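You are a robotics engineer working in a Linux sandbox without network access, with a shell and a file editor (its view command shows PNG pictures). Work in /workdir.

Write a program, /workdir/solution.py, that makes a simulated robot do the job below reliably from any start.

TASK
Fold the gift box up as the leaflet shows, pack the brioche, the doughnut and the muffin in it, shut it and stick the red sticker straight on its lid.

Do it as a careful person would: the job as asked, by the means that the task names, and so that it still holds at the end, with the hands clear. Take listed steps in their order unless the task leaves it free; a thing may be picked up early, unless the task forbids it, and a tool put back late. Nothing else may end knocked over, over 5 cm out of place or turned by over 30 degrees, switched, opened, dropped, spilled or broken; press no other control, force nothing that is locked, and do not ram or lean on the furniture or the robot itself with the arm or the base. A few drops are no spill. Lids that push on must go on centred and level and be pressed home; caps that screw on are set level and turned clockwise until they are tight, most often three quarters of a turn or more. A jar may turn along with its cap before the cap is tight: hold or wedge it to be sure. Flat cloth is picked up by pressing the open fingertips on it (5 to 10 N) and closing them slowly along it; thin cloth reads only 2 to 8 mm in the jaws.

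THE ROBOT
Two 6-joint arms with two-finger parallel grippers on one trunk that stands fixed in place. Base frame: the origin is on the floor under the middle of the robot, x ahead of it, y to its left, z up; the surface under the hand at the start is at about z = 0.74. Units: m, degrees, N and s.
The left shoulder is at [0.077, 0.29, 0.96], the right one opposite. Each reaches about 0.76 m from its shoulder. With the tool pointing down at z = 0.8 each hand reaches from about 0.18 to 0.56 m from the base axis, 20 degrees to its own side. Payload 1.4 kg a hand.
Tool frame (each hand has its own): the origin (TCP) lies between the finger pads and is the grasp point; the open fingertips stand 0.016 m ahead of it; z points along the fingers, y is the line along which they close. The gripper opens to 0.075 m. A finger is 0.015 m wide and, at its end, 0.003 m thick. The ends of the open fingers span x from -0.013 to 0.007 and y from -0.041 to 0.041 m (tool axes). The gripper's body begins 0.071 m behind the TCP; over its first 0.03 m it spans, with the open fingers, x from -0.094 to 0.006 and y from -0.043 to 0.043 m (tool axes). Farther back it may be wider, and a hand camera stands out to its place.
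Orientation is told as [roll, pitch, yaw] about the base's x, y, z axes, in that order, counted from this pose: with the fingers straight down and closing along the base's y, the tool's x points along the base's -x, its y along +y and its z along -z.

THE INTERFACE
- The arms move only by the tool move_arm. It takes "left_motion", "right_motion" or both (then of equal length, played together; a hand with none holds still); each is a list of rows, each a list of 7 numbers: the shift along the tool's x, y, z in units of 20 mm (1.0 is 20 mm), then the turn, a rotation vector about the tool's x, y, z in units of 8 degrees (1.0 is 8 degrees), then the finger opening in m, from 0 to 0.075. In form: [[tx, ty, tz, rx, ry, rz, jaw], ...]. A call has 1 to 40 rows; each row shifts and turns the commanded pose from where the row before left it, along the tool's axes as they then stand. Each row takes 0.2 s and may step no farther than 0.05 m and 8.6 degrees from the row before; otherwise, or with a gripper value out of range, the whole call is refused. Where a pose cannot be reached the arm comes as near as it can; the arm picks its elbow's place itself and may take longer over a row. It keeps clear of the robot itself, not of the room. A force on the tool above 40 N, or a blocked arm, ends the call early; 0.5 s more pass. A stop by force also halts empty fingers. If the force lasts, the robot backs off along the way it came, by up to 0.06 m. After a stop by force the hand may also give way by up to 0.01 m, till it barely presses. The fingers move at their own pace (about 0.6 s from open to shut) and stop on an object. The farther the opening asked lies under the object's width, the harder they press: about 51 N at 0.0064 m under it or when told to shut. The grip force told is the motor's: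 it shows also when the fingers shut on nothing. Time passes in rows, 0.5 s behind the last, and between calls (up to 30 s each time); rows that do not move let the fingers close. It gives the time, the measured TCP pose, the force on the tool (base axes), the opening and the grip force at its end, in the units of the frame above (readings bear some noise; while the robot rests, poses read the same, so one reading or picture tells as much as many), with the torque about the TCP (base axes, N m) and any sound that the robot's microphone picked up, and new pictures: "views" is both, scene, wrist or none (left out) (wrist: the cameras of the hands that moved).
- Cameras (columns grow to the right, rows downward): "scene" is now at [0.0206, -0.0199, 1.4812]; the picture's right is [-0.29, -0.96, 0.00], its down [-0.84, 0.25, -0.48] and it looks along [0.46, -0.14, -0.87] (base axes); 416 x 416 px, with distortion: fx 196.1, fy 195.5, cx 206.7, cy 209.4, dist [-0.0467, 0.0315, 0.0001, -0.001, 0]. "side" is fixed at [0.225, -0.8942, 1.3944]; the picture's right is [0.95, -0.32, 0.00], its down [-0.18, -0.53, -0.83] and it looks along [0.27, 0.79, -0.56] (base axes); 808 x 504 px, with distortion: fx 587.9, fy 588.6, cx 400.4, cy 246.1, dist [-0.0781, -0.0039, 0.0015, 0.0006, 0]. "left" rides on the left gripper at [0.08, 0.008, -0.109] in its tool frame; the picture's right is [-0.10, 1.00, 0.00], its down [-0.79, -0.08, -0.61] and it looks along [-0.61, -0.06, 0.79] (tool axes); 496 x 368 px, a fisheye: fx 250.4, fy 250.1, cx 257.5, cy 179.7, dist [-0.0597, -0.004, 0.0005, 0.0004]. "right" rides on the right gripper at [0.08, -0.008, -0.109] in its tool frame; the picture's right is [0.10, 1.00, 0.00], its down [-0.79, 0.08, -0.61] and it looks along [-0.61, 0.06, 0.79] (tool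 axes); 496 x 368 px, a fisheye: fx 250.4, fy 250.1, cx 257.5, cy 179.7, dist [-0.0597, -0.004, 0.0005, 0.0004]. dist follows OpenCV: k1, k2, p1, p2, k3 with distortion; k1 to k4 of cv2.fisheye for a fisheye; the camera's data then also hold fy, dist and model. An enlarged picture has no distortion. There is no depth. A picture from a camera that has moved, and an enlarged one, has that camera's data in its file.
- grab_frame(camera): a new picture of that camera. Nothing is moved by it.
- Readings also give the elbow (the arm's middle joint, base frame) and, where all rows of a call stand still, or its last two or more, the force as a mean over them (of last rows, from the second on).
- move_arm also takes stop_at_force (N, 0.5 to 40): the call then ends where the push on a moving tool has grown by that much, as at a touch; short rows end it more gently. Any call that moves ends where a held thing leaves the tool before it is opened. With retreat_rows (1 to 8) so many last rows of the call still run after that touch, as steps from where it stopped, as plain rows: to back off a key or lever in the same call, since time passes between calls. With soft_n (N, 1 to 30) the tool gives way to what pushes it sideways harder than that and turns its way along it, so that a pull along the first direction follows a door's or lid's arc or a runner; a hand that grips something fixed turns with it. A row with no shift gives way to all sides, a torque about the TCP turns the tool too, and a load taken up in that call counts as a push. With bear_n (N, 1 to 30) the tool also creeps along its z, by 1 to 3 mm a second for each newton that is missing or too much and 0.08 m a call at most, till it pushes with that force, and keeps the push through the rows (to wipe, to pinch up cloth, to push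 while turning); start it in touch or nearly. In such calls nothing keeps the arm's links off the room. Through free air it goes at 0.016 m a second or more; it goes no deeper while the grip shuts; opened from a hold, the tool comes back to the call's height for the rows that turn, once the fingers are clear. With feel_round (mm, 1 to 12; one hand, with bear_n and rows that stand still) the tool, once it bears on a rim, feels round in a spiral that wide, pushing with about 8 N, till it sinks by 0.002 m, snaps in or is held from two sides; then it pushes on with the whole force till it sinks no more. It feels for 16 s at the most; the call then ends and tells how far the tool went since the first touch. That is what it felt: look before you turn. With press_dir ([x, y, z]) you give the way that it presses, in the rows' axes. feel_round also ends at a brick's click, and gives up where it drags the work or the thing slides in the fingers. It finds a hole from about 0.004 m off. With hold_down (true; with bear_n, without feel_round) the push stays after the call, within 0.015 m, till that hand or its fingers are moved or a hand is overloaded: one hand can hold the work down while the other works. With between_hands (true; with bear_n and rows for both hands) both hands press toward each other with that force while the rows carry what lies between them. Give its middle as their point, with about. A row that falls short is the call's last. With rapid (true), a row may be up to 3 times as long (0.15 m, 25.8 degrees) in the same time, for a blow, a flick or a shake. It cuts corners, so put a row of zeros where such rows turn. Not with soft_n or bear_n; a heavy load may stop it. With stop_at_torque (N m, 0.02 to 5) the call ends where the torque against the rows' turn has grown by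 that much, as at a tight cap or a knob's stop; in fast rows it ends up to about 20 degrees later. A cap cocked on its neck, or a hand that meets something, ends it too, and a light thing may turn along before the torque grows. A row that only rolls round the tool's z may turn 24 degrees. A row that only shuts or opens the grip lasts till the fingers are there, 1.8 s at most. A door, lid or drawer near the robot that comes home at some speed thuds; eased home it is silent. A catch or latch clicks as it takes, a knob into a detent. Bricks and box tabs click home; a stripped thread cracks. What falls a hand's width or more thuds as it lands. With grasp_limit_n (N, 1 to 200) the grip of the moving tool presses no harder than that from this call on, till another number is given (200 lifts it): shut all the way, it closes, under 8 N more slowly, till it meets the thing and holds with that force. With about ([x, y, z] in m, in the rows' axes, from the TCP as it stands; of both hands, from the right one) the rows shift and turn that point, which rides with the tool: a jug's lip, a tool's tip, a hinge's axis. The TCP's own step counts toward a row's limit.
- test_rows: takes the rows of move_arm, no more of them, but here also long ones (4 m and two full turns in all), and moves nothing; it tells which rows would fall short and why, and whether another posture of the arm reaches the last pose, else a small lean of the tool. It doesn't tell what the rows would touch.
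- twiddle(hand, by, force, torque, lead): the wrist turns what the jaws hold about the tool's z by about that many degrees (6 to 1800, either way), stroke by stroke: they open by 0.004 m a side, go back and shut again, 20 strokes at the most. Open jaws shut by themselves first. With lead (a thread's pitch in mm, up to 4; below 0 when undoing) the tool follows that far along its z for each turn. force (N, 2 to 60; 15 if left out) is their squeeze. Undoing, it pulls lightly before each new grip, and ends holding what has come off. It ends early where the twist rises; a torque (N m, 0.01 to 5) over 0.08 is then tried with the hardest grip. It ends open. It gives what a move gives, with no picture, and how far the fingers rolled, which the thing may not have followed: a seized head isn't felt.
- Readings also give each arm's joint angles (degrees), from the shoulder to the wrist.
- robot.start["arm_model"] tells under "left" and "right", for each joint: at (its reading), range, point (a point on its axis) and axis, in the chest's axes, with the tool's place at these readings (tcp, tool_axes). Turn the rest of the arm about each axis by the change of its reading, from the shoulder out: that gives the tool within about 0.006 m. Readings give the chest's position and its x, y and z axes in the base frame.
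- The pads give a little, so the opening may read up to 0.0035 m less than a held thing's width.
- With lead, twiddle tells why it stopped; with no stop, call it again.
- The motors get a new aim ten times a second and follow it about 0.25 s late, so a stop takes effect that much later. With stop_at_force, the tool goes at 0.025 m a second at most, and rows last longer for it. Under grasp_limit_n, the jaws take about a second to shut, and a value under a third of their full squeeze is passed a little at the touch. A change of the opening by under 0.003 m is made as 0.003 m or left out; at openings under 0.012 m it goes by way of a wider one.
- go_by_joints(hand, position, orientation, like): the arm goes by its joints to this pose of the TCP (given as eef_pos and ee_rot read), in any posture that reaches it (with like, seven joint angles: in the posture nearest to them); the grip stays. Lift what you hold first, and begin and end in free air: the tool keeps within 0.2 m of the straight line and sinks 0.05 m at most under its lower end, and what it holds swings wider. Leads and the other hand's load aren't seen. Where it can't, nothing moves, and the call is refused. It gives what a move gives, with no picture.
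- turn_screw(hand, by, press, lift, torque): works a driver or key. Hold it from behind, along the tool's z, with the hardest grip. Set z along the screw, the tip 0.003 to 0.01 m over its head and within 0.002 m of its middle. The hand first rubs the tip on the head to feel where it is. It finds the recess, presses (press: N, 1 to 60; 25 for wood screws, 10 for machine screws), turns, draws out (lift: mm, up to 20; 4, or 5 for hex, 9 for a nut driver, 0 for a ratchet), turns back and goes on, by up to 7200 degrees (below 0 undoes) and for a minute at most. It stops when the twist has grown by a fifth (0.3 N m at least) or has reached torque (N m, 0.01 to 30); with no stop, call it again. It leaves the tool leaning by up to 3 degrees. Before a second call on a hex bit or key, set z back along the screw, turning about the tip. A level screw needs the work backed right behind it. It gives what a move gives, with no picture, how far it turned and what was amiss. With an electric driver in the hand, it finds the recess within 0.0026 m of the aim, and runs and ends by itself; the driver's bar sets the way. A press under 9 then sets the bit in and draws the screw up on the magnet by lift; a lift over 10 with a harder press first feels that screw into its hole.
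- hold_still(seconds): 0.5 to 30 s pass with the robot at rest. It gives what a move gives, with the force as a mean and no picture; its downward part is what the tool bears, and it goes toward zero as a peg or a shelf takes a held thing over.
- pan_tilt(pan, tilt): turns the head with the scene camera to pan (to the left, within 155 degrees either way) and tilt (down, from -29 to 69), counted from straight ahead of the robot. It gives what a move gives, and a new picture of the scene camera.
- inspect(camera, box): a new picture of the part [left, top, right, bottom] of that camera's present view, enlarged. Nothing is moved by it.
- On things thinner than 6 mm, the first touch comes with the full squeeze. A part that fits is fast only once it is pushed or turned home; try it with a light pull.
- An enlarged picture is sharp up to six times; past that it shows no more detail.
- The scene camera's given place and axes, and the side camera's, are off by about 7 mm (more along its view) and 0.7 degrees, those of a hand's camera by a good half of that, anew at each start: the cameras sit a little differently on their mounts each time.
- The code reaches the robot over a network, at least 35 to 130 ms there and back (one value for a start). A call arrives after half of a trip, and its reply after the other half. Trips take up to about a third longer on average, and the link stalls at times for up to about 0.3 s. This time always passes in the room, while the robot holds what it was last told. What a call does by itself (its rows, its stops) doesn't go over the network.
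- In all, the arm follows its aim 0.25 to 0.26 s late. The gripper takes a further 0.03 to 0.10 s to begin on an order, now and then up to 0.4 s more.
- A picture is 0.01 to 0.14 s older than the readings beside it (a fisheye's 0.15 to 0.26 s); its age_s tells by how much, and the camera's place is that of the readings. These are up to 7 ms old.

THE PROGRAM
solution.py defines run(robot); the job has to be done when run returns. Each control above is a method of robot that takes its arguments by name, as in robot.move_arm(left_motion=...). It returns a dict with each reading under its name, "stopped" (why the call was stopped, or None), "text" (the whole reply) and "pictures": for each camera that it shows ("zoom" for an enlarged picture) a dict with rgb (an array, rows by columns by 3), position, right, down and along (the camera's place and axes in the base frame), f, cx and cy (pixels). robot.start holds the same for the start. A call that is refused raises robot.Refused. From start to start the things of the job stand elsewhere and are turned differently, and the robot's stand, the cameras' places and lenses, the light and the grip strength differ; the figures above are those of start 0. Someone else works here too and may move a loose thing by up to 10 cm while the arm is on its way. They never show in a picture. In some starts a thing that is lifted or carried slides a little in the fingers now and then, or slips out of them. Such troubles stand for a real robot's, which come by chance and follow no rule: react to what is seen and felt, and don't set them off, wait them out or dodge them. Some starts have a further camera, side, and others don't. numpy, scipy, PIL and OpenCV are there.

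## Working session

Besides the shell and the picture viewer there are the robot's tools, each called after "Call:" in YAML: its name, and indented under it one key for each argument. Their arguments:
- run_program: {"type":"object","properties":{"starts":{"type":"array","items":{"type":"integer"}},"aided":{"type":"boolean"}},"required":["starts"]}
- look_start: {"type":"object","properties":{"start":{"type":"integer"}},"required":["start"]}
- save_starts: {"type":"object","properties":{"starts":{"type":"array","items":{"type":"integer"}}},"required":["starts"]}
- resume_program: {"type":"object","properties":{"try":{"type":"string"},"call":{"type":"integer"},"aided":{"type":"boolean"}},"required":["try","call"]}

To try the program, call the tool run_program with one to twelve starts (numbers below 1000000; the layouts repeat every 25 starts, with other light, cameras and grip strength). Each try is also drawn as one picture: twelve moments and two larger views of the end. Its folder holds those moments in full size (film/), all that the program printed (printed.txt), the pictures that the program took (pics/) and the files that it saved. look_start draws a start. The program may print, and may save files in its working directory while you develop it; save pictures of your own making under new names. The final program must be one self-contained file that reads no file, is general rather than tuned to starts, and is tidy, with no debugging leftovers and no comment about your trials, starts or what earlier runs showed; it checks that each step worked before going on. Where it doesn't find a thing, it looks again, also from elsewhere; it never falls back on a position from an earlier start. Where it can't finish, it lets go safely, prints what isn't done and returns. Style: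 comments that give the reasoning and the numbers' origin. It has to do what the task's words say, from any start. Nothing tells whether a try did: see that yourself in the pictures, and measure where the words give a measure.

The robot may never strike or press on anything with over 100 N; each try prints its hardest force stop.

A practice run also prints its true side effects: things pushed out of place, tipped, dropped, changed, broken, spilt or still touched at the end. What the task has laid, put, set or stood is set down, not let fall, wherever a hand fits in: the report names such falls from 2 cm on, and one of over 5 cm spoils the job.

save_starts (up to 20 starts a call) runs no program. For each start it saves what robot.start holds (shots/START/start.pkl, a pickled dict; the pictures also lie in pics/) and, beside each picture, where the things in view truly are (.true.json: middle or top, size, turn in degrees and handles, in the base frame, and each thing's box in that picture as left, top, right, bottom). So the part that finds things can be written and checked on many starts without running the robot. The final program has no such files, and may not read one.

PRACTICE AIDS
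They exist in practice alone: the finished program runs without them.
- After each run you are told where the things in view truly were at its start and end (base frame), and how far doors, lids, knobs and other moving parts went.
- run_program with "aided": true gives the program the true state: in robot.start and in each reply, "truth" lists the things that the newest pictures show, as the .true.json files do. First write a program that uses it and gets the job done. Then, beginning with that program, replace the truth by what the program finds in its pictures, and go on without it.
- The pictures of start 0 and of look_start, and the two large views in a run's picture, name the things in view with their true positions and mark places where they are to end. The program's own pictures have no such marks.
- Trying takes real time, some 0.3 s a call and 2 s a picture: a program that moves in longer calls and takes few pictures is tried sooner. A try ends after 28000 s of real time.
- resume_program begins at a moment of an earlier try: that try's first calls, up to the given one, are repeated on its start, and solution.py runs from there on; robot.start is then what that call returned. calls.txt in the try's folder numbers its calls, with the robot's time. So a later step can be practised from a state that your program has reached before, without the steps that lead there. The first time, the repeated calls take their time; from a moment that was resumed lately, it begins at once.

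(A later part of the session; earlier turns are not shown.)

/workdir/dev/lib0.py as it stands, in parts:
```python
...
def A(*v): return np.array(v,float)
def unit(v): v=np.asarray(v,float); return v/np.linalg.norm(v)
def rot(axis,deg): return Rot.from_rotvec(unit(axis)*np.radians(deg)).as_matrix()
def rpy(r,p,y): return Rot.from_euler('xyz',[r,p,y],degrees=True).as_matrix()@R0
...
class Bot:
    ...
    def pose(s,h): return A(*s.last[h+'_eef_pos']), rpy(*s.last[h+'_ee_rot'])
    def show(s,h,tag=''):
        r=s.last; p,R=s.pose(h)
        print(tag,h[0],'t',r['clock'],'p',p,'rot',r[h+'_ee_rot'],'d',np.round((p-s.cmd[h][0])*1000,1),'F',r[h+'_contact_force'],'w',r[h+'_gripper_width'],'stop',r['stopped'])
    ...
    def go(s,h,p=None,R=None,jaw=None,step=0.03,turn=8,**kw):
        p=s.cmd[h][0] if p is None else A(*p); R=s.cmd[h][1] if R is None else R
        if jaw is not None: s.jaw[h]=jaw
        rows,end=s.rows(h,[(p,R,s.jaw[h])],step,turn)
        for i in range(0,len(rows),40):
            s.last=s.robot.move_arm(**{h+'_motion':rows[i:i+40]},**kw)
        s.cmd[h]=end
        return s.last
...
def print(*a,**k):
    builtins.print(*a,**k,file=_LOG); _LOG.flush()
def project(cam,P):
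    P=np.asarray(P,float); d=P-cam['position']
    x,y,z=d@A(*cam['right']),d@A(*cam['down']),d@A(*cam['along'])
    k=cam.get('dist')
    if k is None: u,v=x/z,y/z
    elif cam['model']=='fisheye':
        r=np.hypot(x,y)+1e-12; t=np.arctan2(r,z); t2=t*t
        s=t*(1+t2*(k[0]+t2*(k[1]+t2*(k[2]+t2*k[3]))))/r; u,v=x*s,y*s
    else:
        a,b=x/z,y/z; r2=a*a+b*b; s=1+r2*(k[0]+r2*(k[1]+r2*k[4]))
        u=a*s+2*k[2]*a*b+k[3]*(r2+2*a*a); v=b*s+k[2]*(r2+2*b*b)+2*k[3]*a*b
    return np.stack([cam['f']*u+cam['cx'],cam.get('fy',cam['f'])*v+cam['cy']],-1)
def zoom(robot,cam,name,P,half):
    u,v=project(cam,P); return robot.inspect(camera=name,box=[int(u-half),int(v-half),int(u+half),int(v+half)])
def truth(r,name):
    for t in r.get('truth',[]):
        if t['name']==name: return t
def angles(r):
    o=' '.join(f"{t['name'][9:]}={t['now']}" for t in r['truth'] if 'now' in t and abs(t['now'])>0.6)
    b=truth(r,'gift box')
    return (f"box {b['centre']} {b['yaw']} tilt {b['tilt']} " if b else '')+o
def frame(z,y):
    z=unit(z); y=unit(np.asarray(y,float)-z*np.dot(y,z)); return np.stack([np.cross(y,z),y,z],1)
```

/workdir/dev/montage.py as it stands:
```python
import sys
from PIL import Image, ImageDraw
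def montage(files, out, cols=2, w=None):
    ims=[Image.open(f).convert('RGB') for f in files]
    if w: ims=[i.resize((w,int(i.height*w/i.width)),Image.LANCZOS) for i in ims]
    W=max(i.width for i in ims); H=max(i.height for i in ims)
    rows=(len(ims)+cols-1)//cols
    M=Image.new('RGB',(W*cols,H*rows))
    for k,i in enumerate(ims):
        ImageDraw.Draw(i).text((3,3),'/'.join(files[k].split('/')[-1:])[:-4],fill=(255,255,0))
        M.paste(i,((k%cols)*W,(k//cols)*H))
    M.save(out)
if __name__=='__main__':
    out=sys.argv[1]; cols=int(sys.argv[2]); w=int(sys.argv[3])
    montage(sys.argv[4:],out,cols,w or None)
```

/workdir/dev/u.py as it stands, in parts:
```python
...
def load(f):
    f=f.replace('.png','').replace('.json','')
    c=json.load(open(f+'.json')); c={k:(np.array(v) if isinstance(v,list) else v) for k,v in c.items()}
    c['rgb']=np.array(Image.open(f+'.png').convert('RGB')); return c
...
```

```bash
cd /workdir; d=$(ls -d runs/* | tail -1); cat $d/log.txt | cut -c1-220; python3 dev/montage.py dev/m.png 6 260 $(ls $d/pics/*zoom.png)
```

```text
 l t 5.4 p [0.3881 0.0358 0.7596] rot [-20.2, 0.0, 2.1] d [ 0.5  0.8 24.6] F [-1.3, 4.6, 10.6] w 0.0 stop None
TILT 25
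down [   1.4 -252.7   -0.1] [0.6, -1.8, 2.2] box [0.389, -0.005, 0.741] -88.0 tilt 0 
-230 [   4.  -233.7    0.6] [-1.1, -0.3, 0.3] box [0.389, -0.005, 0.741] -88.0 tilt 0 
-220 [   2.9 -227.9    0.4] [-0.2, -1.2, 1.2] box [0.389, -0.005, 0.741] -88.0 tilt 0 
-210 [   2.8 -226.6    0.4] [0.0, -4.2, 4.8] box [0.389, -0.005, 0.741] -88.0 tilt 0 
(-210, 5) [   0.7 -227.     1.3] [1.0, -4.1, 0.0] box [0.389, -0.005, 0.741] -88.0 tilt 0 
(-205, 10) [  -1.5 -209.4    6. ] [1.1, 0.6, 0.0] box [0.389, -0.005, 0.741] -88.0 tilt 0 
(-195, 15) [  -2.  -199.8   11.2] [0.1, 0.2, -0.3] box [0.389, -0.005, 0.741] -88.0 tilt 0 
back [  -0.4 -256.5   14.5] [-1.0, 0.6, 0.3] box [0.389, -0.005, 0.741] -88.0 tilt 0 
TILT 35
down [   2.  -253.5   -0.3] [0.4, -2.6, 1.9] box [0.389, -0.005, 0.741] -88.0 tilt 0 
-230 [   4.3 -243.1    0.1] [0.2, -3.0, 3.2] box [0.389, -0.005, 0.741] -88.0 tilt 0 
-220 [   5.1 -232.6    0.3] [1.1, -3.4, 4.0] box [0.389, -0.005, 0.741] -88.0 tilt 0 
-210 [   5.5 -226.7    0.7] [1.7, -5.7, 3.6] box [0.389, -0.005, 0.741] -88.0 tilt 0 
(-210, 5) [   4.8 -226.7    1.7] [1.9, -4.5, 0.4] box [0.389, -0.005, 0.741] -88.0 tilt 0 
(-205, 10) [   4.9 -226.3    3.3] [1.2, -6.5, -0.9] box [0.389, -0.005, 0.741] -88.0 tilt 0 
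(-195, 15) [   5.4 -225.     6.5] [0.9, -6.8, -1.2] box [0.389, -0.005, 0.741] -88.0 tilt 0 right inner wall=2.3 right wall top=1.9
back [  -0.6 -258.    14.8] [-2.0, -0.8, 0.8] box [0.389, -0.005, 0.741] -88.0 tilt 0 right inner wall=1.1 right wall top=1.1
TILT 45
down [   1.4 -252.9   -0.7] [-1.8, -1.8, 3.2] box [0.389, -0.005, 0.741] -88.0 tilt 0 right inner wall=1.1 right wall top=1.1
-230 [   4.2 -238.6    0.1] [1.4, -2.8, 3.3] box [0.389, -0.005, 0.741] -88.0 tilt 0 right inner wall=1.1 right wall top=1.1
-220 [   5.3 -229.9    0. ] [0.9, -3.5, 2.6] box [0.389, -0.005, 0.741] -88.0 tilt 0 right inner wall=1.1 right wall top=1.1
-210 [   5.9 -224.7    0.3] [0.9, -6.2, 6.6] box [0.389, -0.005, 0.741] -88.0 tilt 0 right inner wall=1.3 right wall top=1.3 right outer wall=1.8
(-210, 5) [   3.6 -224.3    0.9] [-1.3, -2.1, 1.5] box [0.389, -0.005, 0.741] -88.0 tilt 0 right inner wall=1.4 right wall top=1.6 right outer wall=2.0
(-205, 10) [   3.8 -222.9    2.1] [0.4, -5.0, 0.3] box [0.389, -0.005, 0.741] -88.0 tilt 0 right inner wall=2.1 right wall top=2.2 right outer wall=2.0
(-195, 15) [   4.1 -220.9    6.8] [0.1, -7.8, 0.9] box [0.389, -0.005, 0.741] -88.0 tilt 0 right inner wall=7.0 right wall top=6.5
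back [  -1.6 -259.8   12.8] [1.2, 0.2, 0.0] box [0.389, -0.005, 0.741] -88.0 tilt 0 right inner wall=1.0 right wall top=0.9
TILT 55
down [  -0.9 -252.5    4.4] [-2.8, -0.5, 3.6] box [0.389, -0.005, 0.741] -88.0 tilt 0 right inner wall=1.0 right wall top=0.9
-230 [   0.8 -238.     0.1] [1.5, -4.4, 2.8] box [0.389, -0.005, 0.741] -88.0 tilt 0 right inner wall=1.0 right wall top=0.9
-220 [   3.6 -229.5   -0.2] [0.9, -3.9, 3.5] box [0.389, -0.005, 0.741] -88.0 tilt 0 right inner wall=1.0 right wall top=0.9
-210 [   5.8 -227.8   -0.2] [0.1, -8.5, 5.2] box [0.389, -0.005, 0.741] -88.0 tilt 0 right inner wall=1.0 right wall top=0.9
(-210, 5) [   5.5 -227.8    0.4] [1.5, -6.0, 1.5] box [0.389, -0.005, 0.741] -88.0 tilt 0 right inner wall=1.0 right wall top=0.8
(-205, 10) [   5.2 -227.6    0.8] [0.5, -6.9, 0.0] box [0.389, -0.005, 0.741] -88.0 tilt 0 right inner wall=0.9 right wall top=0.7
(-195, 15) [   6.  -224.2    1.2] [0.8, -7.6, 0.2] box [0.389, -0.002, 0.741] -88.0 tilt 0 right inner wall=0.8 right wall top=0.7
back [  -2.1 -257.8   13.8] [-1.4, -0.1, 1.6] box [0.389, -0.002, 0.741] -89.0 tilt 0 
TILT 65
down [  -1.9 -253.9   23. ] [0.3, -0.8, 0.8] box [0.39, -0.002, 0.741] -89.0 tilt 0 
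-230 [  -0.  -248.9   17.6] [-0.6, -0.2, 0.4] box [0.39, -0.002, 0.741] -89.0 tilt 0 
-220 [   0.8 -246.7   15.4] [-0.4, -0.8, -0.7] box [0.39, -0.002, 0.741] -89.0 tilt 0 
-210 [   4.1 -240.9   17.6] [0.1, -1.5, 0.0] box [0.39, -0.002, 0.741] -89.0 tilt 0 
(-210, 5) [   3.6 -231.2   23.5] [0.0, -0.3, 0.0] box [0.39, -0.002, 0.741] -89.0 tilt 0 
(-205, 10) [  -0.1 -223.4   27.2] [0.8, -0.9, -0.1] box [0.39, -0.002, 0.741] -89.0 tilt 0 
(-195, 15) [  -0.4 -214.1   32.5] [-0.1, 0.2, -0.5] box [0.39, -0.002, 0.741] -89.0 tilt 0 
back [  -0.8 -272.1   38.7] [-1.0, 1.0, 0.9] box [0.39, -0.002, 0.741] -89.0 tilt 0 
```

View /workdir/dev/m.png

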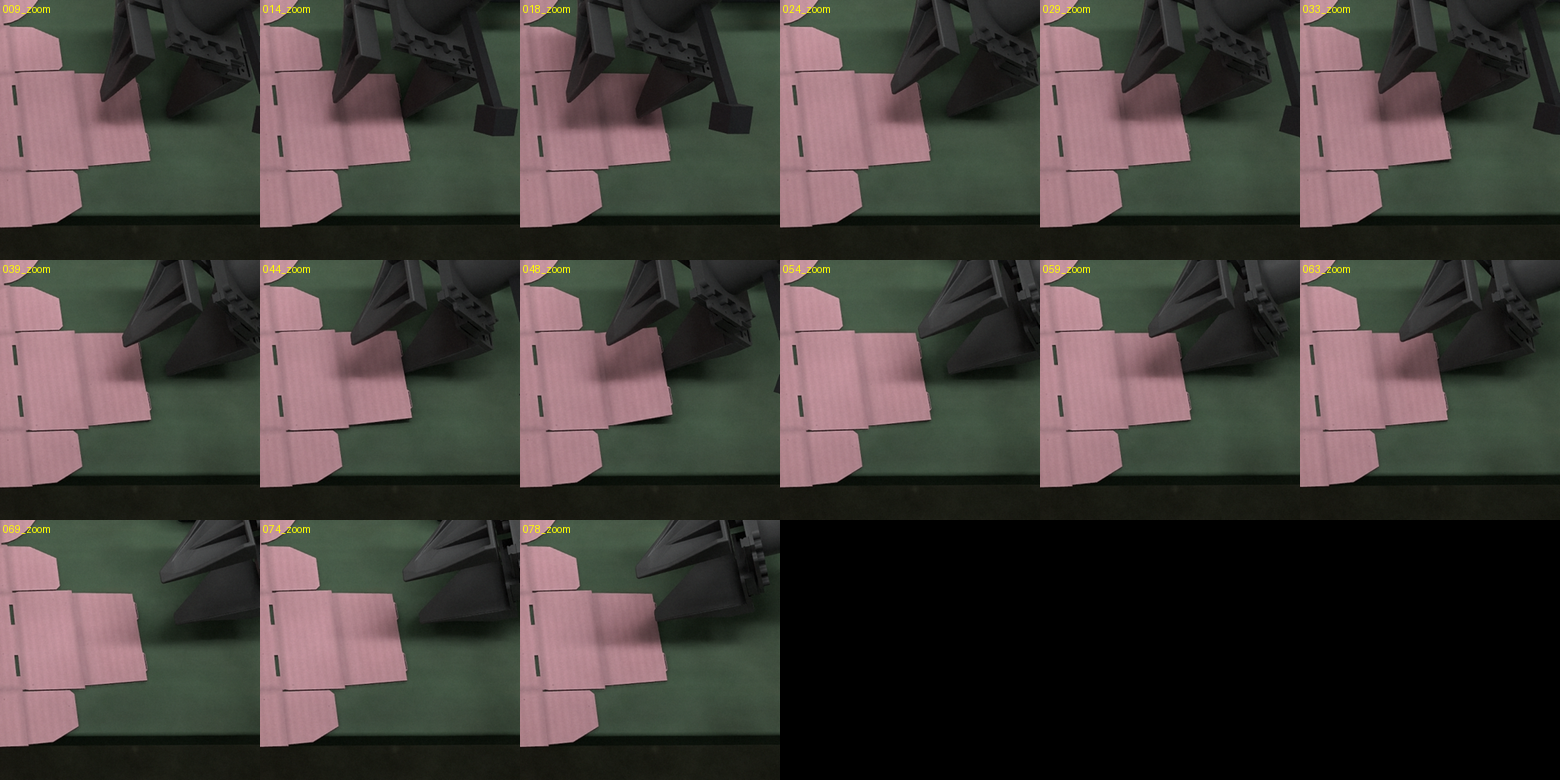

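```bash
cd /workdir; cat >> dev/lib0.py <<'E'
def path(b,h,wps,step=0.01,turn=8,**kw):
    rows,end=b.rows(h,wps,step,turn)
    for i in range(0,len(rows),40):
        b.last=b.robot.move_arm(**{h+'_motion':rows[i:i+40]},**kw)
    b.cmd[h]=end; b.jaw[h]=wps[-1][2]
    return b.last
E
cat > dev/e3.py <<'E'
def run(robot):
    b=Bot(robot)
    r=robot.pan_tilt(pan=0,tilt=64); cam=r['pictures']['scene']
    c=truth(robot.start,'gift box'); C=A(*c['centre']); C[2]=0.74
    B=rot([0,0,1],c['yaw']+90); W=lambda u,v,w: C+B@A(u,v,w)/1000
    def look(h,tag,pic=None):
        r=zoom(robot,cam,'scene',pic,30) if pic is not None else b.last
        p,R=b.pose(h); sg=-1 if h=='right' else 1; t=B.T@(p+R@A(0,sg*0.0375,0.016)-C)*1000
        print(tag,np.round(t,1),b.last[h+'_contact_force'],angles(r))
    def trial(h,u,edge,L,tilt,push,press,top):
        sg=-1 if h=='right' else 1
        R=B@rpy(-sg*tilt,0,0); print('TRIAL',h,u,edge,tilt,push,press)
        def tip(v,w): return (W(u,sg*v,w)-R@A(0,sg*0.0375,0.016),R,0.075)
        path(b,h,[tip(edge+15,110)],0.03); path(b,h,[tip(edge+15,20)],0.03)
        path(b,h,[tip(edge+15,5),tip(edge+12,-press)],0.005); look(h,'down',W(u,sg*edge,0))
        path(b,h,[tip(edge-push,-press)],0.005); look(h,'push')
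        for a0,a1 in [(0,15),(15,30),(30,60),(60,top)]:
            path(b,h,[tip(edge-L+(L-push*(1-a/120))*np.cos(np.radians(a)),(L-push*(1-a/120)*0.5)*np.sin(np.radians(a))) for a in np.arange(a0+5,a1+1,5)],0.01); look(h,a1,W(u,sg*edge,0) if a1 in(30,top) else None)
        path(b,h,[tip(edge+15,50),tip(edge+15,110)],0.02); look(h,'away')
    RL=B@rpy(-20,0,0)
    b.go('left',W(0,60,100),RL,jaw=0); b.go('left',W(0,40,25)); b.go('left',W(0,40,-5),step=0.01); b.show('left')
    trial('right',-80,163,49,5,22,4,90)
    trial('right',155,156,49,35,22,4,90)
    trial('right',0,234,58,15,22,4,90)
    b.go('left',W(0,60,110)); b.go('left',W(0,200,130))
    b.go('right',W(0,-60,110),B@rpy(20,0,0),jaw=0); b.go('right',W(0,-40,25)); b.go('right',W(0,-40,-5),step=0.01)
    trial('left',-80,163,49,25,22,10,90)
    trial('left',155,156,49,15,30,10,90)
    trial('left',0,234,58,25,15,2,90)
    b.last=robot.hold_still(seconds=20); look('left','later',W(0,0,0))
E
cat dev/lib0.py dev/e3.py > solution.py
```

```text
(no output)
```

Call:
run_program:
  starts: [21]
  aided: true

```text
start 21: the program ran to its end; ended at 122 s after 83 calls; force stops 0; side effects: gift box is still touched; picture: runs/008_start21/film.png
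truly, at the start (base frame, m): gift box middle [0.389, -0.005, 0.741], turned -88.0 degrees; brioche middle [0.395, 0.295, 0.757]; gift box inside top [0.393, -0.005, 0.742], turned -88.0 degrees; doughnut middle [0.486, 0.296, 0.758]; muffin middle [0.575, 0.292, 0.758]; red sticker middle [0.529, -0.349, 0.815], turned -90.0 degrees; gift box left front ear middle [0.306, 0.129, 0.741], turned to -0.0 degrees (shut 90.0, open 0.0); gift box left wall top middle [0.383, 0.169, 0.741], turned to 0.0 degrees (shut 90.0, open 0.0); gift box left inner wall middle [0.383, 0.199, 0.741], turned to 0.0 degrees (shut 90.0, open 0.0); gift box left outer wall middle [0.384, 0.139, 0.741], turned to 0.0 degrees (shut 90.0, open 0.0); gift box left back ear middle [0.463, 0.133, 0.741], turned to 0.0 degrees (shut 90.0, open 0.0); gift box front wall middle [0.309, -0.007, 0.741], turned to -0.0 degrees (shut 90.0, open 0.0); cocoa bun packet middle [0.455, -0.64, 0.819], turned -90.0 degrees; gift box right inner wall middle [0.394, -0.209, 0.741], turned to 0.0 degrees (shut 90.0, open 0.0); green label clip middle [0.36, -0.695, 0.777], turned -90.0 degrees; gift box back wall middle [0.469, -0.003, 0.741], turned to -0.0 degrees (shut 90.0, open 0.0)
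truly, at the end (base frame, m): gift box middle [0.389, -0.005, 0.741], turned -88.0 degrees; brioche middle [0.395, 0.295, 0.757]; gift box inside top [0.393, -0.005, 0.742], turned -88.0 degrees; doughnut middle [0.486, 0.296, 0.758]; muffin middle [0.575, 0.292, 0.758]; red sticker middle [0.529, -0.349, 0.815], turned -90.0 degrees; gift box front wall middle [0.309, -0.008, 0.741], turned to 0.0 degrees (shut 90.0, open 0.0); gift box right outer wall middle [0.393, -0.149, 0.741], turned to 0.0 degrees (shut 90.0, open 0.0); gift box back wall middle [0.469, -0.003, 0.741], turned to 0.0 degrees (shut 90.0, open 0.0); gift box right front ear middle [0.315, -0.144, 0.741], turned to 1.0 degrees (shut 90.0, open 0.0); gift box right back ear middle [0.471, -0.139, 0.741], turned to 0.0 degrees (shut 90.0, open 0.0); gift box right wall top middle [0.394, -0.18, 0.741], turned to -0.0 degrees (shut 90.0, open 0.0); gift box left inner wall middle [0.383, 0.199, 0.741], turned to 0.0 degrees (shut 90.0, open 0.0); gift box left wall top middle [0.384, 0.169, 0.741], turned to -0.0 degrees (shut 90.0, open 0.0); gift box right inner wall middle [0.395, -0.209, 0.741], turned to -0.0 degrees (shut 90.0, open 0.0); gift box left outer wall middle [0.385, 0.139, 0.741], turned to 0.0 degrees (shut 90.0, open 0.0)
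truly, parts that move: gift box left front ear turns from 90 (shut) to 0 (open) degrees: -0 at the start, -0 to -0 on the way, 0 at the end; gift box left wall top turns from 90 (shut) to 0 (open) degrees: 0 at the start, 0 to 0 on the way, -0 at the end; gift box left inner wall turns from 90 (shut) to 0 (open) degrees: 0 at the start, 0 to 0 on the way, 0 at the end; gift box left outer wall turns from 90 (shut) to 0 (open) degrees: 0 at the start, 0 to 0 on the way, 0 at the end; gift box left back ear turns from 90 (shut) to 0 (open) degrees: 0 at the start, 0 to 0 on the way, 0 at the end; gift box front wall turns from 90 (shut) to 0 (open) degrees: -0 at the start, -0 to -0 on the way, 0 at the end; gift box right inner wall turns from 90 (shut) to 0 (open) degrees: 0 at the start, 0 to 0 on the way, -0 at the end; gift box back wall turns from 90 (shut) to 0 (open) degrees: -0 at the start, -0 to -0 on the way, 0 at the end
```

```bash
cd /workdir; d=$(ls -d runs/* | tail -1); cat $d/log.txt | sed 's/box \[[^]]*\] [-0-9.]* tilt 0//; s/right /R/g; s/left /L/g' | cut -c1-220; python3 dev/montage.py dev/m.png 6 260 $(ls $d/pics/*zoom.png)
```

```text
 l t 5.5 p [0.3879 0.0364 0.7594] rot [-20.7, 0.4, 2.2] d [ 0.3  1.4 24.4] F [-2.2, 6.5, 14.2] w 0.0 stop None
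TRIAL R-80 163 5 22 4
down [ -78.  -175.9   -0.2] [-0.6, -1.4, 4.7]  
push [ -81.2 -153.7    0.1] [-0.9, -2.3, 2.4]  
15 [ -81.2 -148.8    8.2] [-0.3, -0.7, -0.7]  Rfront ear=1.0
30 [ -79.9 -146.3   17.2] [0.3, -0.3, -0.2]  Rfront ear=1.0
60 [ -80.7 -136.7   34.7] [-1.0, -1.0, 0.4]  Rfront ear=1.0
90 [ -78.7 -116.2   46.8] [0.0, -0.7, 0.1]  Rfront ear=1.0
away [ -81.4 -179.2  108. ] [0.2, 0.2, -0.5]  Rfront ear=1.0
TRIAL R155 156 35 22 4
down [ 138.1 -173.9    1.3] [-1.5, 0.0, 2.9]  
push [ 143.2 -149.6    2.2] [3.4, -1.8, 1.9]  
15 [ 138.  -146.     3.1] [-1.8, -0.9, -0.4]  
30 [ 135.1 -143.7    9.5] [-0.2, 0.2, -0.8]  
60 [ 138.7 -132.5   33. ] [-0.1, 0.4, 0.4]  
90 [ 137.6 -113.    42.5] [-0.6, -0.8, -0.1]  
away [ 155.4 -171.1  108.6] [-0.9, -1.2, -1.1]  
TRIAL R0 234 15 22 4
down [ -15.5 -250.1    0.1] [0.3, -0.5, 1.8]  Rfront ear=1.0
push [ -16.6 -229.1   -0.3] [-1.3, -2.1, 3.2]  Rfront ear=1.0
15 [ -18.6 -222.7    9.2] [0.1, -1.1, 0.8]  Rfront ear=1.0
30 [ -20.1 -218.7   21.4] [-0.3, -1.2, -1.2]  Rfront ear=1.0
60 [ -18.8 -205.8   41.4] [-0.5, -0.3, 0.3]  Rfront ear=1.0
90 [ -17.9 -181.9   52.1] [0.4, -0.3, -0.6]  Rfront ear=1.0
away [ -19.5 -251.5  109.6] [0.3, -0.5, -0.3]  
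TRIAL L-80 163 25 22 10
down [-78.1 177.4   1.3] [-0.9, 4.2, 10.8]  Rfront ear=1.0
push [-78.4 173.5   0.7] [-0.9, 11.1, 16.2]  Rfront ear=1.0
15 [-83.7 149.    6.5] [0.2, -0.8, -0.3]  Rfront ear=1.0
30 [-80.8 146.2  16.3] [0.5, -0.5, -0.4]  Rfront ear=1.0
60 [-81.3 136.5  34. ] [-0.1, 0.0, 0.6]  Rfront ear=1.0
90 [-81.8 114.6  44.5] [-0.1, 0.6, 0.3]  Rfront ear=1.0
away [-81.8 179.  107. ] [-1.6, 1.3, -1.2]  Rfront ear=1.0
TRIAL L155 156 15 30 10
down [141.6 165.5   1. ] [-1.5, 1.1, 3.2]  Rfront ear=1.0
push [144.7 143.5   1. ] [-3.3, 3.4, 3.6]  Rfront ear=1.0
15 [141.2 134.5   4.9] [-3.3, 1.5, 0.3]  Rfront ear=1.0
30 [143.5 133.3  17.3] [0.0, -0.2, -0.8]  Rfront ear=1.0
60 [144.7 127.3  38.4] [-1.3, 0.1, -0.6]  Rfront ear=1.0
90 [121.3 120.9  15.2] [-1.2, 0.0, -0.3]  Rfront ear=1.0
away [138.3 174.4 109.3] [-3.8, 1.0, -0.2]  Rfront ear=1.0
TRIAL L0 234 25 15 2
down [-13.  250.6   0.5] [-0.3, 0.8, 4.2]  Rfront ear=1.0
push [-10.3 227.6   0.3] [-0.4, 3.0, 7.7]  Rfront ear=1.0
15 [-13.4 225.5   6.2] [0.9, 0.2, -0.4]  Rfront ear=1.0
30 [-15.7 223.5  18.7] [1.1, 0.6, -0.2]  Rfront ear=1.0
60 [-16.1 207.1  40. ] [-1.4, -0.8, -0.1]  Rfront ear=1.0
90 [-17.9 181.3  50.7] [-0.2, 0.4, 0.7]  Rfront ear=1.0
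away [-17.8 251.6 103.3] [0.5, 0.1, -0.3]  Rfront ear=1.0
later [-16.8 251.7 103.7] [1.1, -0.6, -0.4]  Rfront ear=1.0
```

View /workdir/dev/m.png

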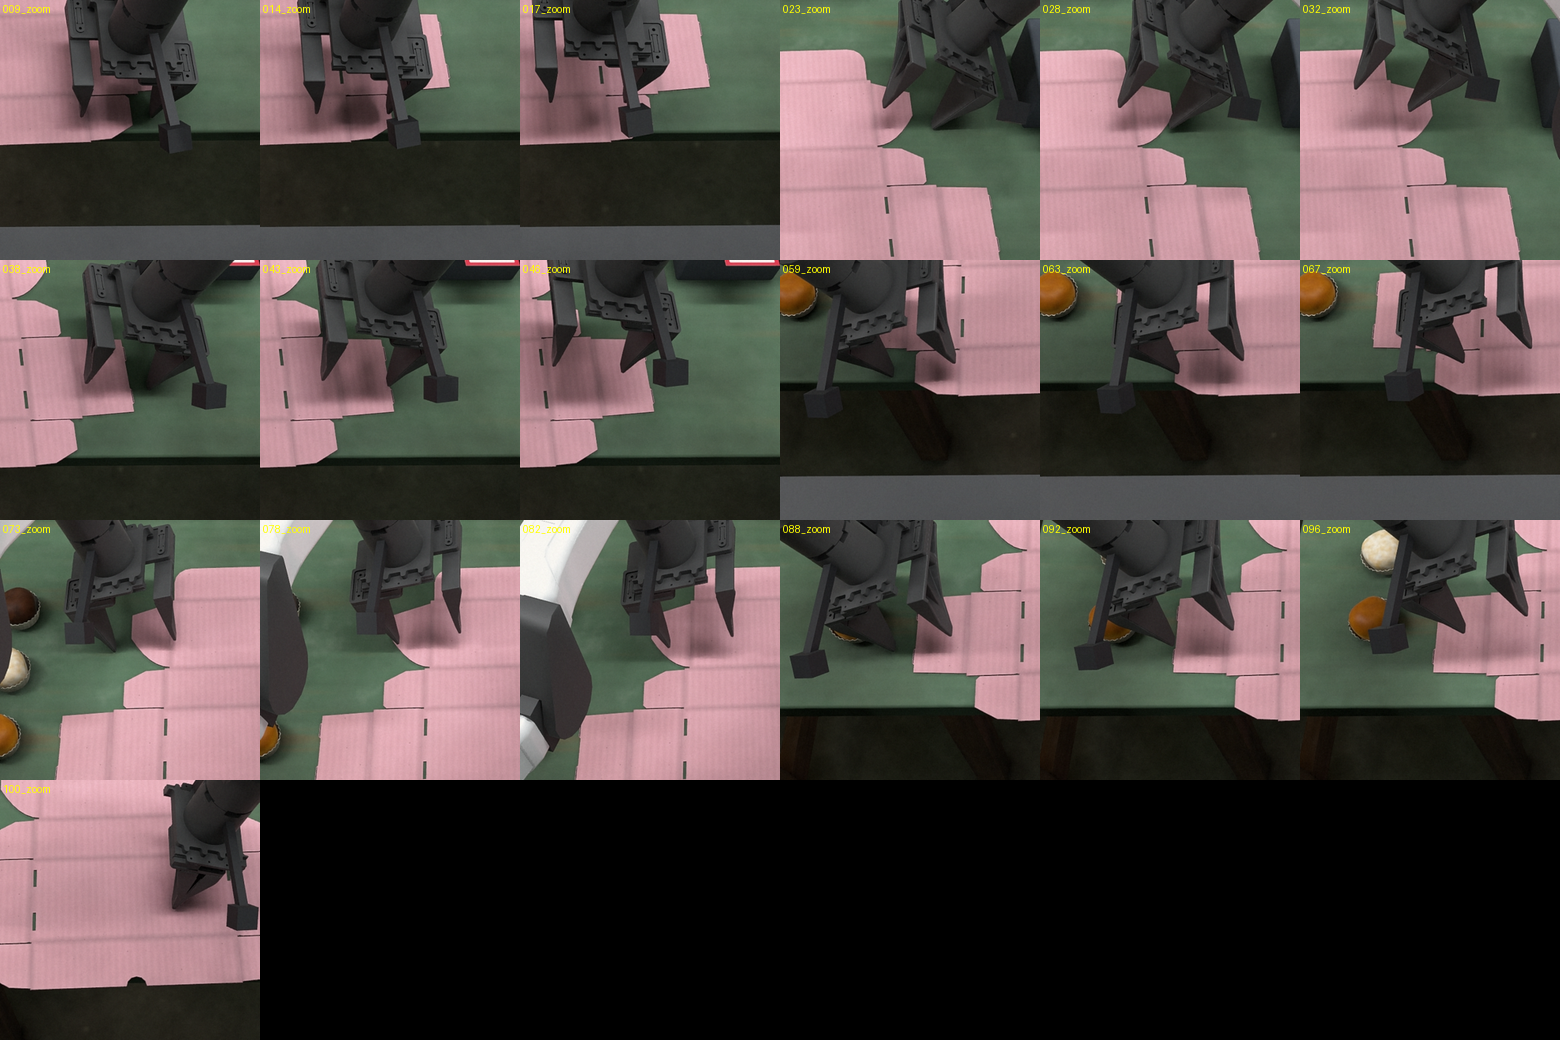

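```bash
cd /workdir; python3 - <<'E'
import cv2,numpy as np
from PIL import Image
np.set_printoptions(precision=1, suppress=True)
im=np.array(Image.open('dev/blank_rect.png')).astype(float)
im=np.pad(im,((0,0),(30,0),(0,0)),mode='constant')
m=((im[...,0]-im[...,1])>10).astype(np.uint8)
cs,_=cv2.findContours(m,cv2.RETR_CCOMP,cv2.CHAIN_APPROX_NONE)
cs=sorted(cs,key=len,reverse=True)[:5]
sl=np.array([c[:,0].mean(0) for c in cs[1:]]); C=sl.mean(0)
right=sl[sl[:,0]>C[0]].mean(0)-C; right/=np.linalg.norm(right); up=np.array([right[1],-right[0]])
f=lambda p:np.stack([(p-C)@up,(p-C)@right],-1)/3/1.012
for c in cs[1:]: q=f(c[:,0]); print(q.min(0),q.max(0))
p=f(cv2.approxPolyDP(cs[0],1.3,True)[:,0].astype(float))
print('R',' '.join(f'({a:.1f},{b:.1f})' for a,b in p if b>=0))
print('L',' '.join(f'({a:.1f},{-b:.1f})' for a,b in p[::-1] if b<0))
E
```

```text
[-38.4 109.8] [-16.7 113.6]
[ 16.9 109.7] [ 38.3 113.1]
[ -38.3 -113.4] [ -16.9 -109.7]
[  16.7 -113.5] [  38.5 -109.9]
R (-97.0,0.8) (-99.2,6.7) (-102.8,10.1) (-107.4,11.4) (-108.1,13.4) (-108.7,54.2) (-108.3,67.1) (-108.9,74.7) (-108.6,114.5) (-106.9,116.5) (-105.4,136.9) (-91.4,161.8) (-89.7,162.8) (-81.1,163.0) (-77.2,162.0) (-58.4,162.2) (-53.8,158.5) (-53.2,159.2) (-53.1,172.4) (-50.8,173.3) (-49.8,175.0) (-50.1,177.6) (-49.4,180.2) (-49.7,183.2) (-47.0,230.6) (-45.0,231.9) (-38.1,231.9) (-35.8,233.2) (-19.6,233.3) (-15.0,231.3) (16.6,231.4) (19.6,233.0) (36.0,232.9) (38.7,231.2) (46.2,231.2) (47.2,229.8) (49.7,173.8) (50.4,172.8) (53.0,171.8) (53.5,158.6) (54.2,158.0) (57.5,160.9) (59.2,161.5) (90.5,161.0) (104.7,136.8) (106.2,115.7) (108.2,113.0) (108.5,110.4) (109.1,109.7) (110.1,110.4) (111.2,115.7) (114.5,123.2) (120.5,131.4) (132.5,142.2) (139.4,147.4) (153.0,155.2) (187.2,154.9) (188.2,154.2) (191.1,146.9) (191.8,143.6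) (196.3,132.4) (202.7,112.9) (205.3,108.0) (208.3,107.6) (209.6,106.0) (209.6,104.3) (211.2,103.0) (239.2,102.7) (246.1,101.0) (253.0,96.7) (258.2,89.1) (260.1,79.8) (260.2,60.7) (259.7,39.0) (260.3,23.8)
L (47.0,231.6) (49.8,174.4) (53.1,172.4) (53.5,159.2) (54.9,158.9) (59.1,162.2) (90.4,162.2) (93.7,157.6) (105.1,137.3) (106.6,115.9) (108.3,113.9) (108.6,111.3) (109.6,110.3) (110.6,111.9) (111.5,116.9) (114.4,123.5) (119.3,130.5) (128.5,139.8) (140.9,149.1) (154.0,156.4) (185.3,156.7) (187.6,156.4) (189.3,154.4) (204.5,110.7) (205.8,109.1) (208.8,108.8) (209.8,107.8) (209.8,106.2) (210.8,104.5) (239.1,104.4) (245.4,103.2) (253.7,98.3) (256.7,94.4) (258.7,90.4) (260.4,82.6) (259.9,24.6) (-98.7,5.1) (-102.7,9.1) (-107.3,10.3) (-108.0,11.3) (-107.8,74.2) (-108.4,102.9) (-108.1,113.1) (-106.5,115.4) (-105.0,136.8) (-91.7,160.3) (-90.4,161.7) (-60.1,162.2) (-57.5,161.6) (-54.8,159.0) (-53.5,159.0) (-52.9,163.3) (-53.0,172.5) (-50.0,174.2) (-47.2,230.5) (-46.5,231.9) (-39.6,232.2) (-36.3,233.6) (-18.9,233.7) (-16.9,232.4) (16.4,232.4) (20.0,234.1) (34.8,234.2) (39.8,232.2) (45.0,232.6)
```

```bash
cd /workdir; python3 - <<'E'
import pickle,numpy as np
for s in range(0,25,2):
    st=pickle.load(open(f'shots/{s}/start.pkl','rb'))
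    print(s,st['chest position'],st['head pan, tilt'],st['pictures']['scene']['position'],st['pictures']['scene']['f'],st['pictures']['left']['f'],st['left_eef_pos'],st['right_eef_pos'],st['right_ee_rot'],st['pictures']['side']['position'])
E
cat > dev/boxmodel.py <<'E'
# ---- the blank: (u, v) in mm; u to the lid, v to the left
def mirror(pts): return [(u,-v) for u,v in pts]
def both(pts): return pts+mirror(pts)[::-1]
EAR=[(54.5,113.5),(54.5,158.7),(58,162),(91,162),(105,137),(106.5,113.5)]
PANELS={
 'base':(None,None,[(-52,-115.7),(-52,115.7),(52,115.7),(52,-115.7)]),
 'front':('base',('u',-52),both([(-52,113.9),(-108.2,113.9),(-108.2,10.8),(-102.8,9.5),(-99,5.6),(-97.3,0.5)])),
 'back':('base',('u',52),both([(52,113.9),(107.8,113.9)])),
 'lid':('back',('u',107.8),both([(107.8,108),(209.3,108)])),
 'tuck':('lid',('u',209.3),both([(209.3,103.6),(239.2,103.6),(245.8,102.1),(253.3,97.5),(258.4,89.8),(260.2,81)]))}
for side,sg in(('L',1),('R',-1)):
    m=(lambda p:p) if sg>0 else mirror
    PANELS.update({
     'fear'+side:('front',('v',113.5*sg),m([(-u,v) for u,v in EAR])),
     'bear'+side:('back',('v',113.5*sg),m(EAR)),
     'outer'+side:('base',('v',115.7*sg),m([(-53,115.7),(-53,171.8),(53,171.8),(53,115.7)])),
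     'top'+side:('outer'+side,('v',171.8*sg),m([(-50,171.8),(-49.8,176.4),(49.8,176.4),(50,171.8)])),
     'inner'+side:('top'+side,('v',176.4*sg),m([(-49.8,176.4),(-47,231.8),(47,231.8),(49.8,176.4)])),
     'wing'+side:('lid',('v',107.7*sg),m([(110.3,107.7),(111.3,116.3),(114.5,123.3),(120,131),(130.5,141),(140.2,148.2),(153.5,155.8),(187.8,155.8),(205.3,107.7)]))})
HINGES=[n for n in PANELS if n!='base']
def panel_frames(ang):
    """For each panel (R, t): flat point (u, v, 0) in m -> box frame."""
    F={'base':(np.eye(3),A(0,0,0.00075))}
    for n in HINGES:
        parent,(ax,c),_=PANELS[n]; a=np.radians(ang.get(n,0.0))*np.sign(c); cs,sn=np.cos(a),np.sin(a)
        if ax=='u': R=np.array([[cs,0,-sn],[0,1,0],[sn,0,cs]]); p=A(c/1000,0,0)
        else: R=np.array([[1,0,0],[0,cs,-sn],[0,sn,cs]]); p=A(0,c/1000,0)
        Rp,tp=F[parent]; F[n]=(Rp@R,tp+Rp@(p-R@p))
    return F
def _samples():
    out={}
    for n,(_,_,poly) in PANELS.items():
        P=np.array(poly,float)/1000; Q=np.roll(P,-1,0)
        sg=np.sign(np.sum(P[:,0]*Q[:,1]-P[:,1]*Q[:,0])); pts=[];tan=[];nor=[]
        for a,b in zip(P,Q):
            L=np.linalg.norm(b-a); k=int(L/0.004+0.3)
            t=(b-a)/L
            for s in (np.arange(k)+0.5)/max(k,1):
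                pts.append([*(a+s*(b-a)),0]); tan.append([*t,0]); nor.append([sg*t[1],-sg*t[0],0])
        out[n]=(np.array(pts),np.array(tan),np.array(nor))
    return out
SAMPLES=_samples()
NAMES=list(PANELS)
OWNER=np.concatenate([[i]*len(SAMPLES[n][0]) for i,n in enumerate(NAMES)])
def _masks():
    out={}
    for n,(_,_,poly) in PANELS.items():
        m=np.zeros((1100,1100),np.uint8); cv2.fillPoly(m,[np.round((np.array(poly)[:,::-1]+275)*2).astype(np.int32)],1); out[n]=m.astype(bool)
    return out
MASKS=_masks()
def edge_points(F,k=0):
    return np.concatenate([SAMPLES[n][k]@F[n][0].T+(F[n][1] if k==0 else 0) for n in NAMES])
def first_hit(F,eye,D):
    """Index of the panel that each ray meets first (-1: none), and how far along."""
    best=np.full(len(D),np.inf); who=np.full(len(D),-1)
    for i,n in enumerate(NAMES):
        R,t=F[n]; o=(eye-t)@R; d=D@R
        s=-o[2]/np.where(np.abs(d[:,2])<1e-9,1e-9,d[:,2])
        ij=np.clip(np.round((o[:2]+s[:,None]*d[:,:2])*2000+550),0,1099).astype(int)
        hit=MASKS[n][ij[:,0],ij[:,1]]&(s>0)&(s<best)
        best[hit]=s[hit]; who[hit]=i
    return who,best
def visible_edges(F,eye):
    """For each edge sample: seen?, the panel behind it, and the outward direction across the view."""
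    P,T,N=edge_points(F),edge_points(F,1),edge_points(F,2)
    V=P-eye; V/=np.linalg.norm(V,axis=1,keepdims=True)
    O=np.cross(V,T); O/=np.linalg.norm(O,axis=1,keepdims=True)+1e-12
    face=np.sum(O*N,1); O*=np.sign(face)[:,None]
    win,_=first_hit(F,eye,P-0.0012*O-eye); wout,_=first_hit(F,eye,P+0.003*O-eye)
    return (win==OWNER)&(np.abs(face)>0.12),wout,O
def sample(img,uv):
    sh=uv.shape[:-1]; uv=uv.reshape(sh[0],-1,2).astype(np.float32)
    o=cv2.remap(img,uv[...,0],uv[...,1],cv2.INTER_LINEAR,borderMode=cv2.BORDER_CONSTANT)
    return o.reshape(*sh,*img.shape[2:])
def fit_box(cam,R,t,ang,free=(),dof='xyzabc',reach=(0.012,0.006,0.003,0.002),prior=None):
    """Fits the box's pose (R, t) and the hinges in free to the picture's edges."""
    img=cv2.GaussianBlur(cam['rgb'].astype(np.float32),(0,0),0.7)
    ang=dict(ang); eye_w=A(*cam['position']); cols=['xyzabc'.index(c) for c in dof]
    for r in reach:
        F=panel_frames(ang); eye=(eye_w-t)@R
        seen,behind,O=visible_edges(F,eye); sil=seen&(behind<0); idx=np.flatnonzero(sil)
        P=edge_points(F)[idx]; O=O[idx]
        K=25; s=np.linspace(-r-0.002,r+0.002,2*K+1)
        uv=project(cam,(P[:,None]+s[None,:,None]*O[:,None])@R.T+t)
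        c=sample(img,uv); red=c[...,0]-c[...,1]; tone=red/(c[...,0]+c[...,1]+20)
        pink=(tone>0.045)&(tone<0.33)&(c[...,2]>0.78*c[...,1]); green=tone<-0.035
        px=np.linalg.norm(uv[:,-1]-uv[:,0],axis=1)/(s[-1]-s[0])
        w=max(2,int(np.ceil(max(0.0012,2.2/np.median(px))/(s[1]-s[0]))))
        g=np.zeros_like(red); g[:,1:-1]=red[:,:-2]-red[:,2:]
        ok=np.zeros_like(pink); ok[:,w:-w]=pink[:,:-2*w]&green[:,2*w:]
        sc=np.where(ok,g,0)*np.exp(-0.5*(s/r)**2); j=sc.argmax(1); n=np.arange(len(j)); good=sc[n,j]>0
        win=np.clip(j[:,None]+np.arange(-w,w+1),0,2*K); gw=np.maximum(g[n[:,None],win],0)**2
        off=(gw*s[win]).sum(1)/(gw.sum(1)+1e-9)
        idx,P,O,off=idx[good],P[good],O[good],off[good]
        if len(idx)<15: return None
        # the measured edge lies in a plane through the eye; Gauss-Newton on the distance to it
        Q=(P+off[:,None]*O)@R.T+t; Tn=edge_points(F,1)[idx]@R.T
        Nw=np.cross(Q-eye_w,Tn); Nw/=np.linalg.norm(Nw,axis=1,keepdims=True)
        for _ in range(4):
            F=panel_frames(ang); Pb=edge_points(F)[idx]; Pw=Pb@R.T+t
            e=np.sum((Pw-Q)*Nw,1)
            J=np.c_[Nw,np.cross(Pw-t,Nw)][:,cols]
            for h in free:
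                d=(edge_points(panel_frames({**ang,h:ang.get(h,0)+1}))[idx]-Pb)@R.T
                J=np.c_[J,np.sum(d*Nw,1)*57.3]
            sig=max(0.0004,1.5*np.median(np.abs(e))); wt=1/(1+(e/sig/1.5)**2)
            H=J.T@(J*wt[:,None]); x=-np.linalg.solve(H+1e-5*np.eye(len(H)),J.T@(wt*e))
            d=np.zeros(6); d[cols]=x[:len(cols)]
            t=t+d[:3]; R=Rot.from_rotvec(d[3:]).as_matrix()@R
            for h,a in zip(free,x[len(cols):]): ang[h]=ang.get(h,0)+np.degrees(a)
    return dict(R=R,t=t,ang=ang,n=int((np.abs(e)<0.001).sum()),of=int(sil.sum()),rms=float(np.median(np.abs(e))),cov=np.linalg.inv(H+1e-9*np.eye(len(H)))*0.001**2)
def draw_box(cam,R,t,ang,col=(0,255,255),img=None):
    img=cam['rgb'].copy() if img is None else img
    F=panel_frames(ang); seen,_,_=visible_edges(F,(A(*cam['position'])-t)@R)
    for u,v in project(cam,edge_points(F)[seen]@R.T+t):
        if 0<=u<img.shape[1]-1 and 0<=v<img.shape[0]-1: img[int(round(v)),int(round(u))]=col
    return img
class Arm:
    def __init__(s,model,origin):
        k=[0,1,3,4,5,6]
        s.q0=A(*model['at'])[k]; s.lim=np.array(model['range'])[k]; s.pt=np.array(model['point'])[k]+origin
        s.ax=np.array([unit(model['axis'][i]) for i in k]); s.tcp=A(*model['tcp'])+origin
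        s.R=Rot.from_matrix(np.array(model['tool_axes']).T).as_matrix()
    def fk(s,q):
        R=np.eye(3); t=np.zeros(3); pts=[]; axs=[]
        for Ri,p,a in zip(Rot.from_rotvec(s.ax*np.radians(q-s.q0)[:,None]).as_matrix(),s.pt,s.ax):
            pts.append(R@p+t); axs.append(R@a); t=t+R@(p-Ri@p); R=R@Ri
        return R@s.tcp+t,R@s.R,np.array(pts),np.array(axs)
    def ik(s,p,R,q):
        q=q.copy()
        for _ in range(40):
            p1,R1,pts,axs=s.fk(q); e=np.r_[p-p1,0.2*Rot.from_matrix(R@R1.T).as_rotvec()]
            if np.linalg.norm(e)<2e-4: return q
            J=np.r_[np.cross(axs,p1-pts).T,0.2*axs.T]
            d=np.degrees(J.T@np.linalg.solve(J@J.T+1e-5*np.eye(6),e)); q+=d*min(1,25/np.abs(d).max())
        return None
E
cat > dev/e4.py <<'E'
def run(robot):
    b=Bot(robot); rng=np.random.default_rng(1)
    c=truth(robot.start,'gift box'); C=A(*c['centre']); C[2]=0.74
    data=[]; arms={h:Arm(robot.start['arm_model'][h],A(*robot.start['chest position'])) for h in('left','right')}
    b.go('left',[0.28,0.40,0.95],rpy(0,0,0)); b.go('right',[0.28,-0.40,0.95],rpy(0,0,0))
    for h,sg in(('right',-1),('left',1)):
        n=0
        while n<16:
            p=C+A(rng.uniform(-0.08,0.12),rng.uniform(-0.05,0.18)*sg,rng.uniform(0.08,0.13)); R=rpy(-sg*rng.uniform(-20,35),rng.uniform(-35,15),rng.uniform(-80,80))
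            q=arms[h].ik(p,R,A(*b.last[h+'_joint angles'])[[0,1,3,4,5,6]])
            if q is None or (q<arms[h].lim[:,0]+10).any() or (q>arms[h].lim[:,1]-10).any(): continue
            n+=1; q_prev=b.last[h+'_joint angles']
            r=b.go(h,p,R,jaw=0.075 if n%2 else 0.0,views='wrist'); b.show(h)
            extra=[l for l in r['text'].split('\n') if not l.startswith(('left','right','chest','head','clock'))]
            if extra: print(extra)
            data.append((h,p,R,q_prev,r))
        b.go(h,[0.28,sg*0.40,0.95],rpy(0,0,0))
    b.go('left',jaw=0)
    b.go('right',[0.30,-0.1,0.85],rpy(0,0,0),jaw=0)
    for tgt in([0.75,-0.1,0.85],[0.3,0.4,0.95],[0.10,-0.1,0.85]):
        rows,_=b.rows('right',[(A(*tgt),rpy(0,0,0),0)],0.02)
        r=robot.test_rows(right_motion=rows); print({k:v for k,v in r.items() if k not in('truth',)})
    b.go('right',[0.75,-0.1,0.85]); print(b.last['text']); b.go('right'); b.show('right')
    pickle.dump((robot.start,data),open('data.pkl','wb'))
E
cat dev/lib0.py dev/boxmodel.py dev/e4.py > solution.py
```

```text
0 [-0.0, -0.0, 0.96] [-16.6, 61.0] [ 0.0206 -0.0199  1.4812] 196.1 250.4 [0.311, 0.1238, 0.9547] [0.2941, -0.1576, 1.0223] [0.3, 0.1, 0.0] [ 0.225  -0.8942  1.3944]
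2 [0.0, 0.0001, 0.96] [-14.5, 65.2] [ 0.0159 -0.016   1.4764] 190.0 250.4 [0.2855, 0.1738, 0.9898] [0.3453, -0.4969, 0.9528] [-1.0, -0.1, -0.1] [-0.3805 -1.0053  2.1584]
4 [-0.0001, 0.0002, 0.9598] [-14.2, 68.8] [ 0.0111 -0.0144  1.4725] 200.6 250.4 [0.2992, 0.1491, 0.9805] [0.2577, -0.4695, 0.9534] [-0.6, 0.8, 0.0] [0.7244 0.356  1.5711]
6 [0.0, 0.0, 0.9597] [-14.1, 66.3] [ 0.0144 -0.0152  1.4752] 198.1 250.4 [0.2986, 0.1528, 0.9766] [0.2626, -0.4613, 1.0178] [-0.6, -0.7, -0.1] [ 0.7369 -0.81    1.4126]
8 [-0.0001, 0.0, 0.9601] [-11.7, 57.8] [ 0.026  -0.0149  1.4852] 166.7 250.4 [0.3666, 0.2341, 0.9545] [0.2794, -0.44, 0.953] [-0.6, 0.1, -0.2] [0.7614 0.5909 1.385 ]
10 [-0.0, 0.0001, 0.9599] [4.4, 52.8] [0.0331 0.0061 1.492 ] 210.0 250.4 [0.3279, 0.2213, 0.9544] [0.2919, -0.4116, 0.9529] [-0.6, 0.4, -0.1] [ 0.2069 -0.5871  1.641 ]
12 [0.0001, -0.0003, 0.96] [-22.4, 65.1] [ 0.0132 -0.0244  1.4765] 211.8 250.4 [0.2651, 0.0609, 0.9549] [0.3159, -0.2374, 1.0172] [0.3, -0.1, 0.0] [ 0.03   -0.8543  1.4508]
14 [0.0001, -0.0, 0.96] [6.1, 67.1] [0.0149 0.0065 1.4744] 194.1 250.4 [0.3339, 0.2914, 0.9883] [0.2995, -0.4013, 0.9514] [-0.7, 0.2, 0.0] [0.0923 1.056  1.5427]
16 [0.0001, -0.0, 0.9601] [-4.2, 68.8] [ 0.0127 -0.0043  1.4726] 194.4 250.4 [0.3174, 0.2917, 0.9775] [0.2954, -0.407, 0.9505] [-0.7, 0.2, -0.1] [ 0.7086 -0.6663  1.5269]
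18 [-0.0, 0.0, 0.9603] [-12.7, 68.8] [ 0.0114 -0.013   1.4726] 170.8 250.4 [0.308, 0.1255, 0.9818] [0.3158, -0.5361, 0.9544] [-1.1, 0.2, -0.1] [ 0.4244 -0.6983  1.6595]
20 [-0.0002, 0.0, 0.9599] [-10.3, 65.9] [ 0.0159 -0.0113  1.4756] 163.8 250.4 [0.2529, 0.1021, 1.0164] [0.255, -0.0946, 0.9991] [0.3, 0.2, 0.1] [0.0761 0.659  1.3487]
22 [0.0001, 0.0001, 0.9599] [-9.8, 55.1] [ 0.0295 -0.0129  1.4888] 167.6 250.4 [0.3389, 0.2014, 0.9549] [0.2814, -0.438, 0.9529] [-0.7, 0.1, -0.1] [-0.1287  1.0488  1.9577]
24 [0.0002, 0.0, 0.9598] [-10.2, 65.9] [ 0.0159 -0.0111  1.4756] 187.4 250.4 [0.305, 0.1359, 0.9756] [0.2705, -0.4531, 0.9525] [-0.4, 0.1, -0.1] [ 0.3367 -0.6155  1.5913]
```

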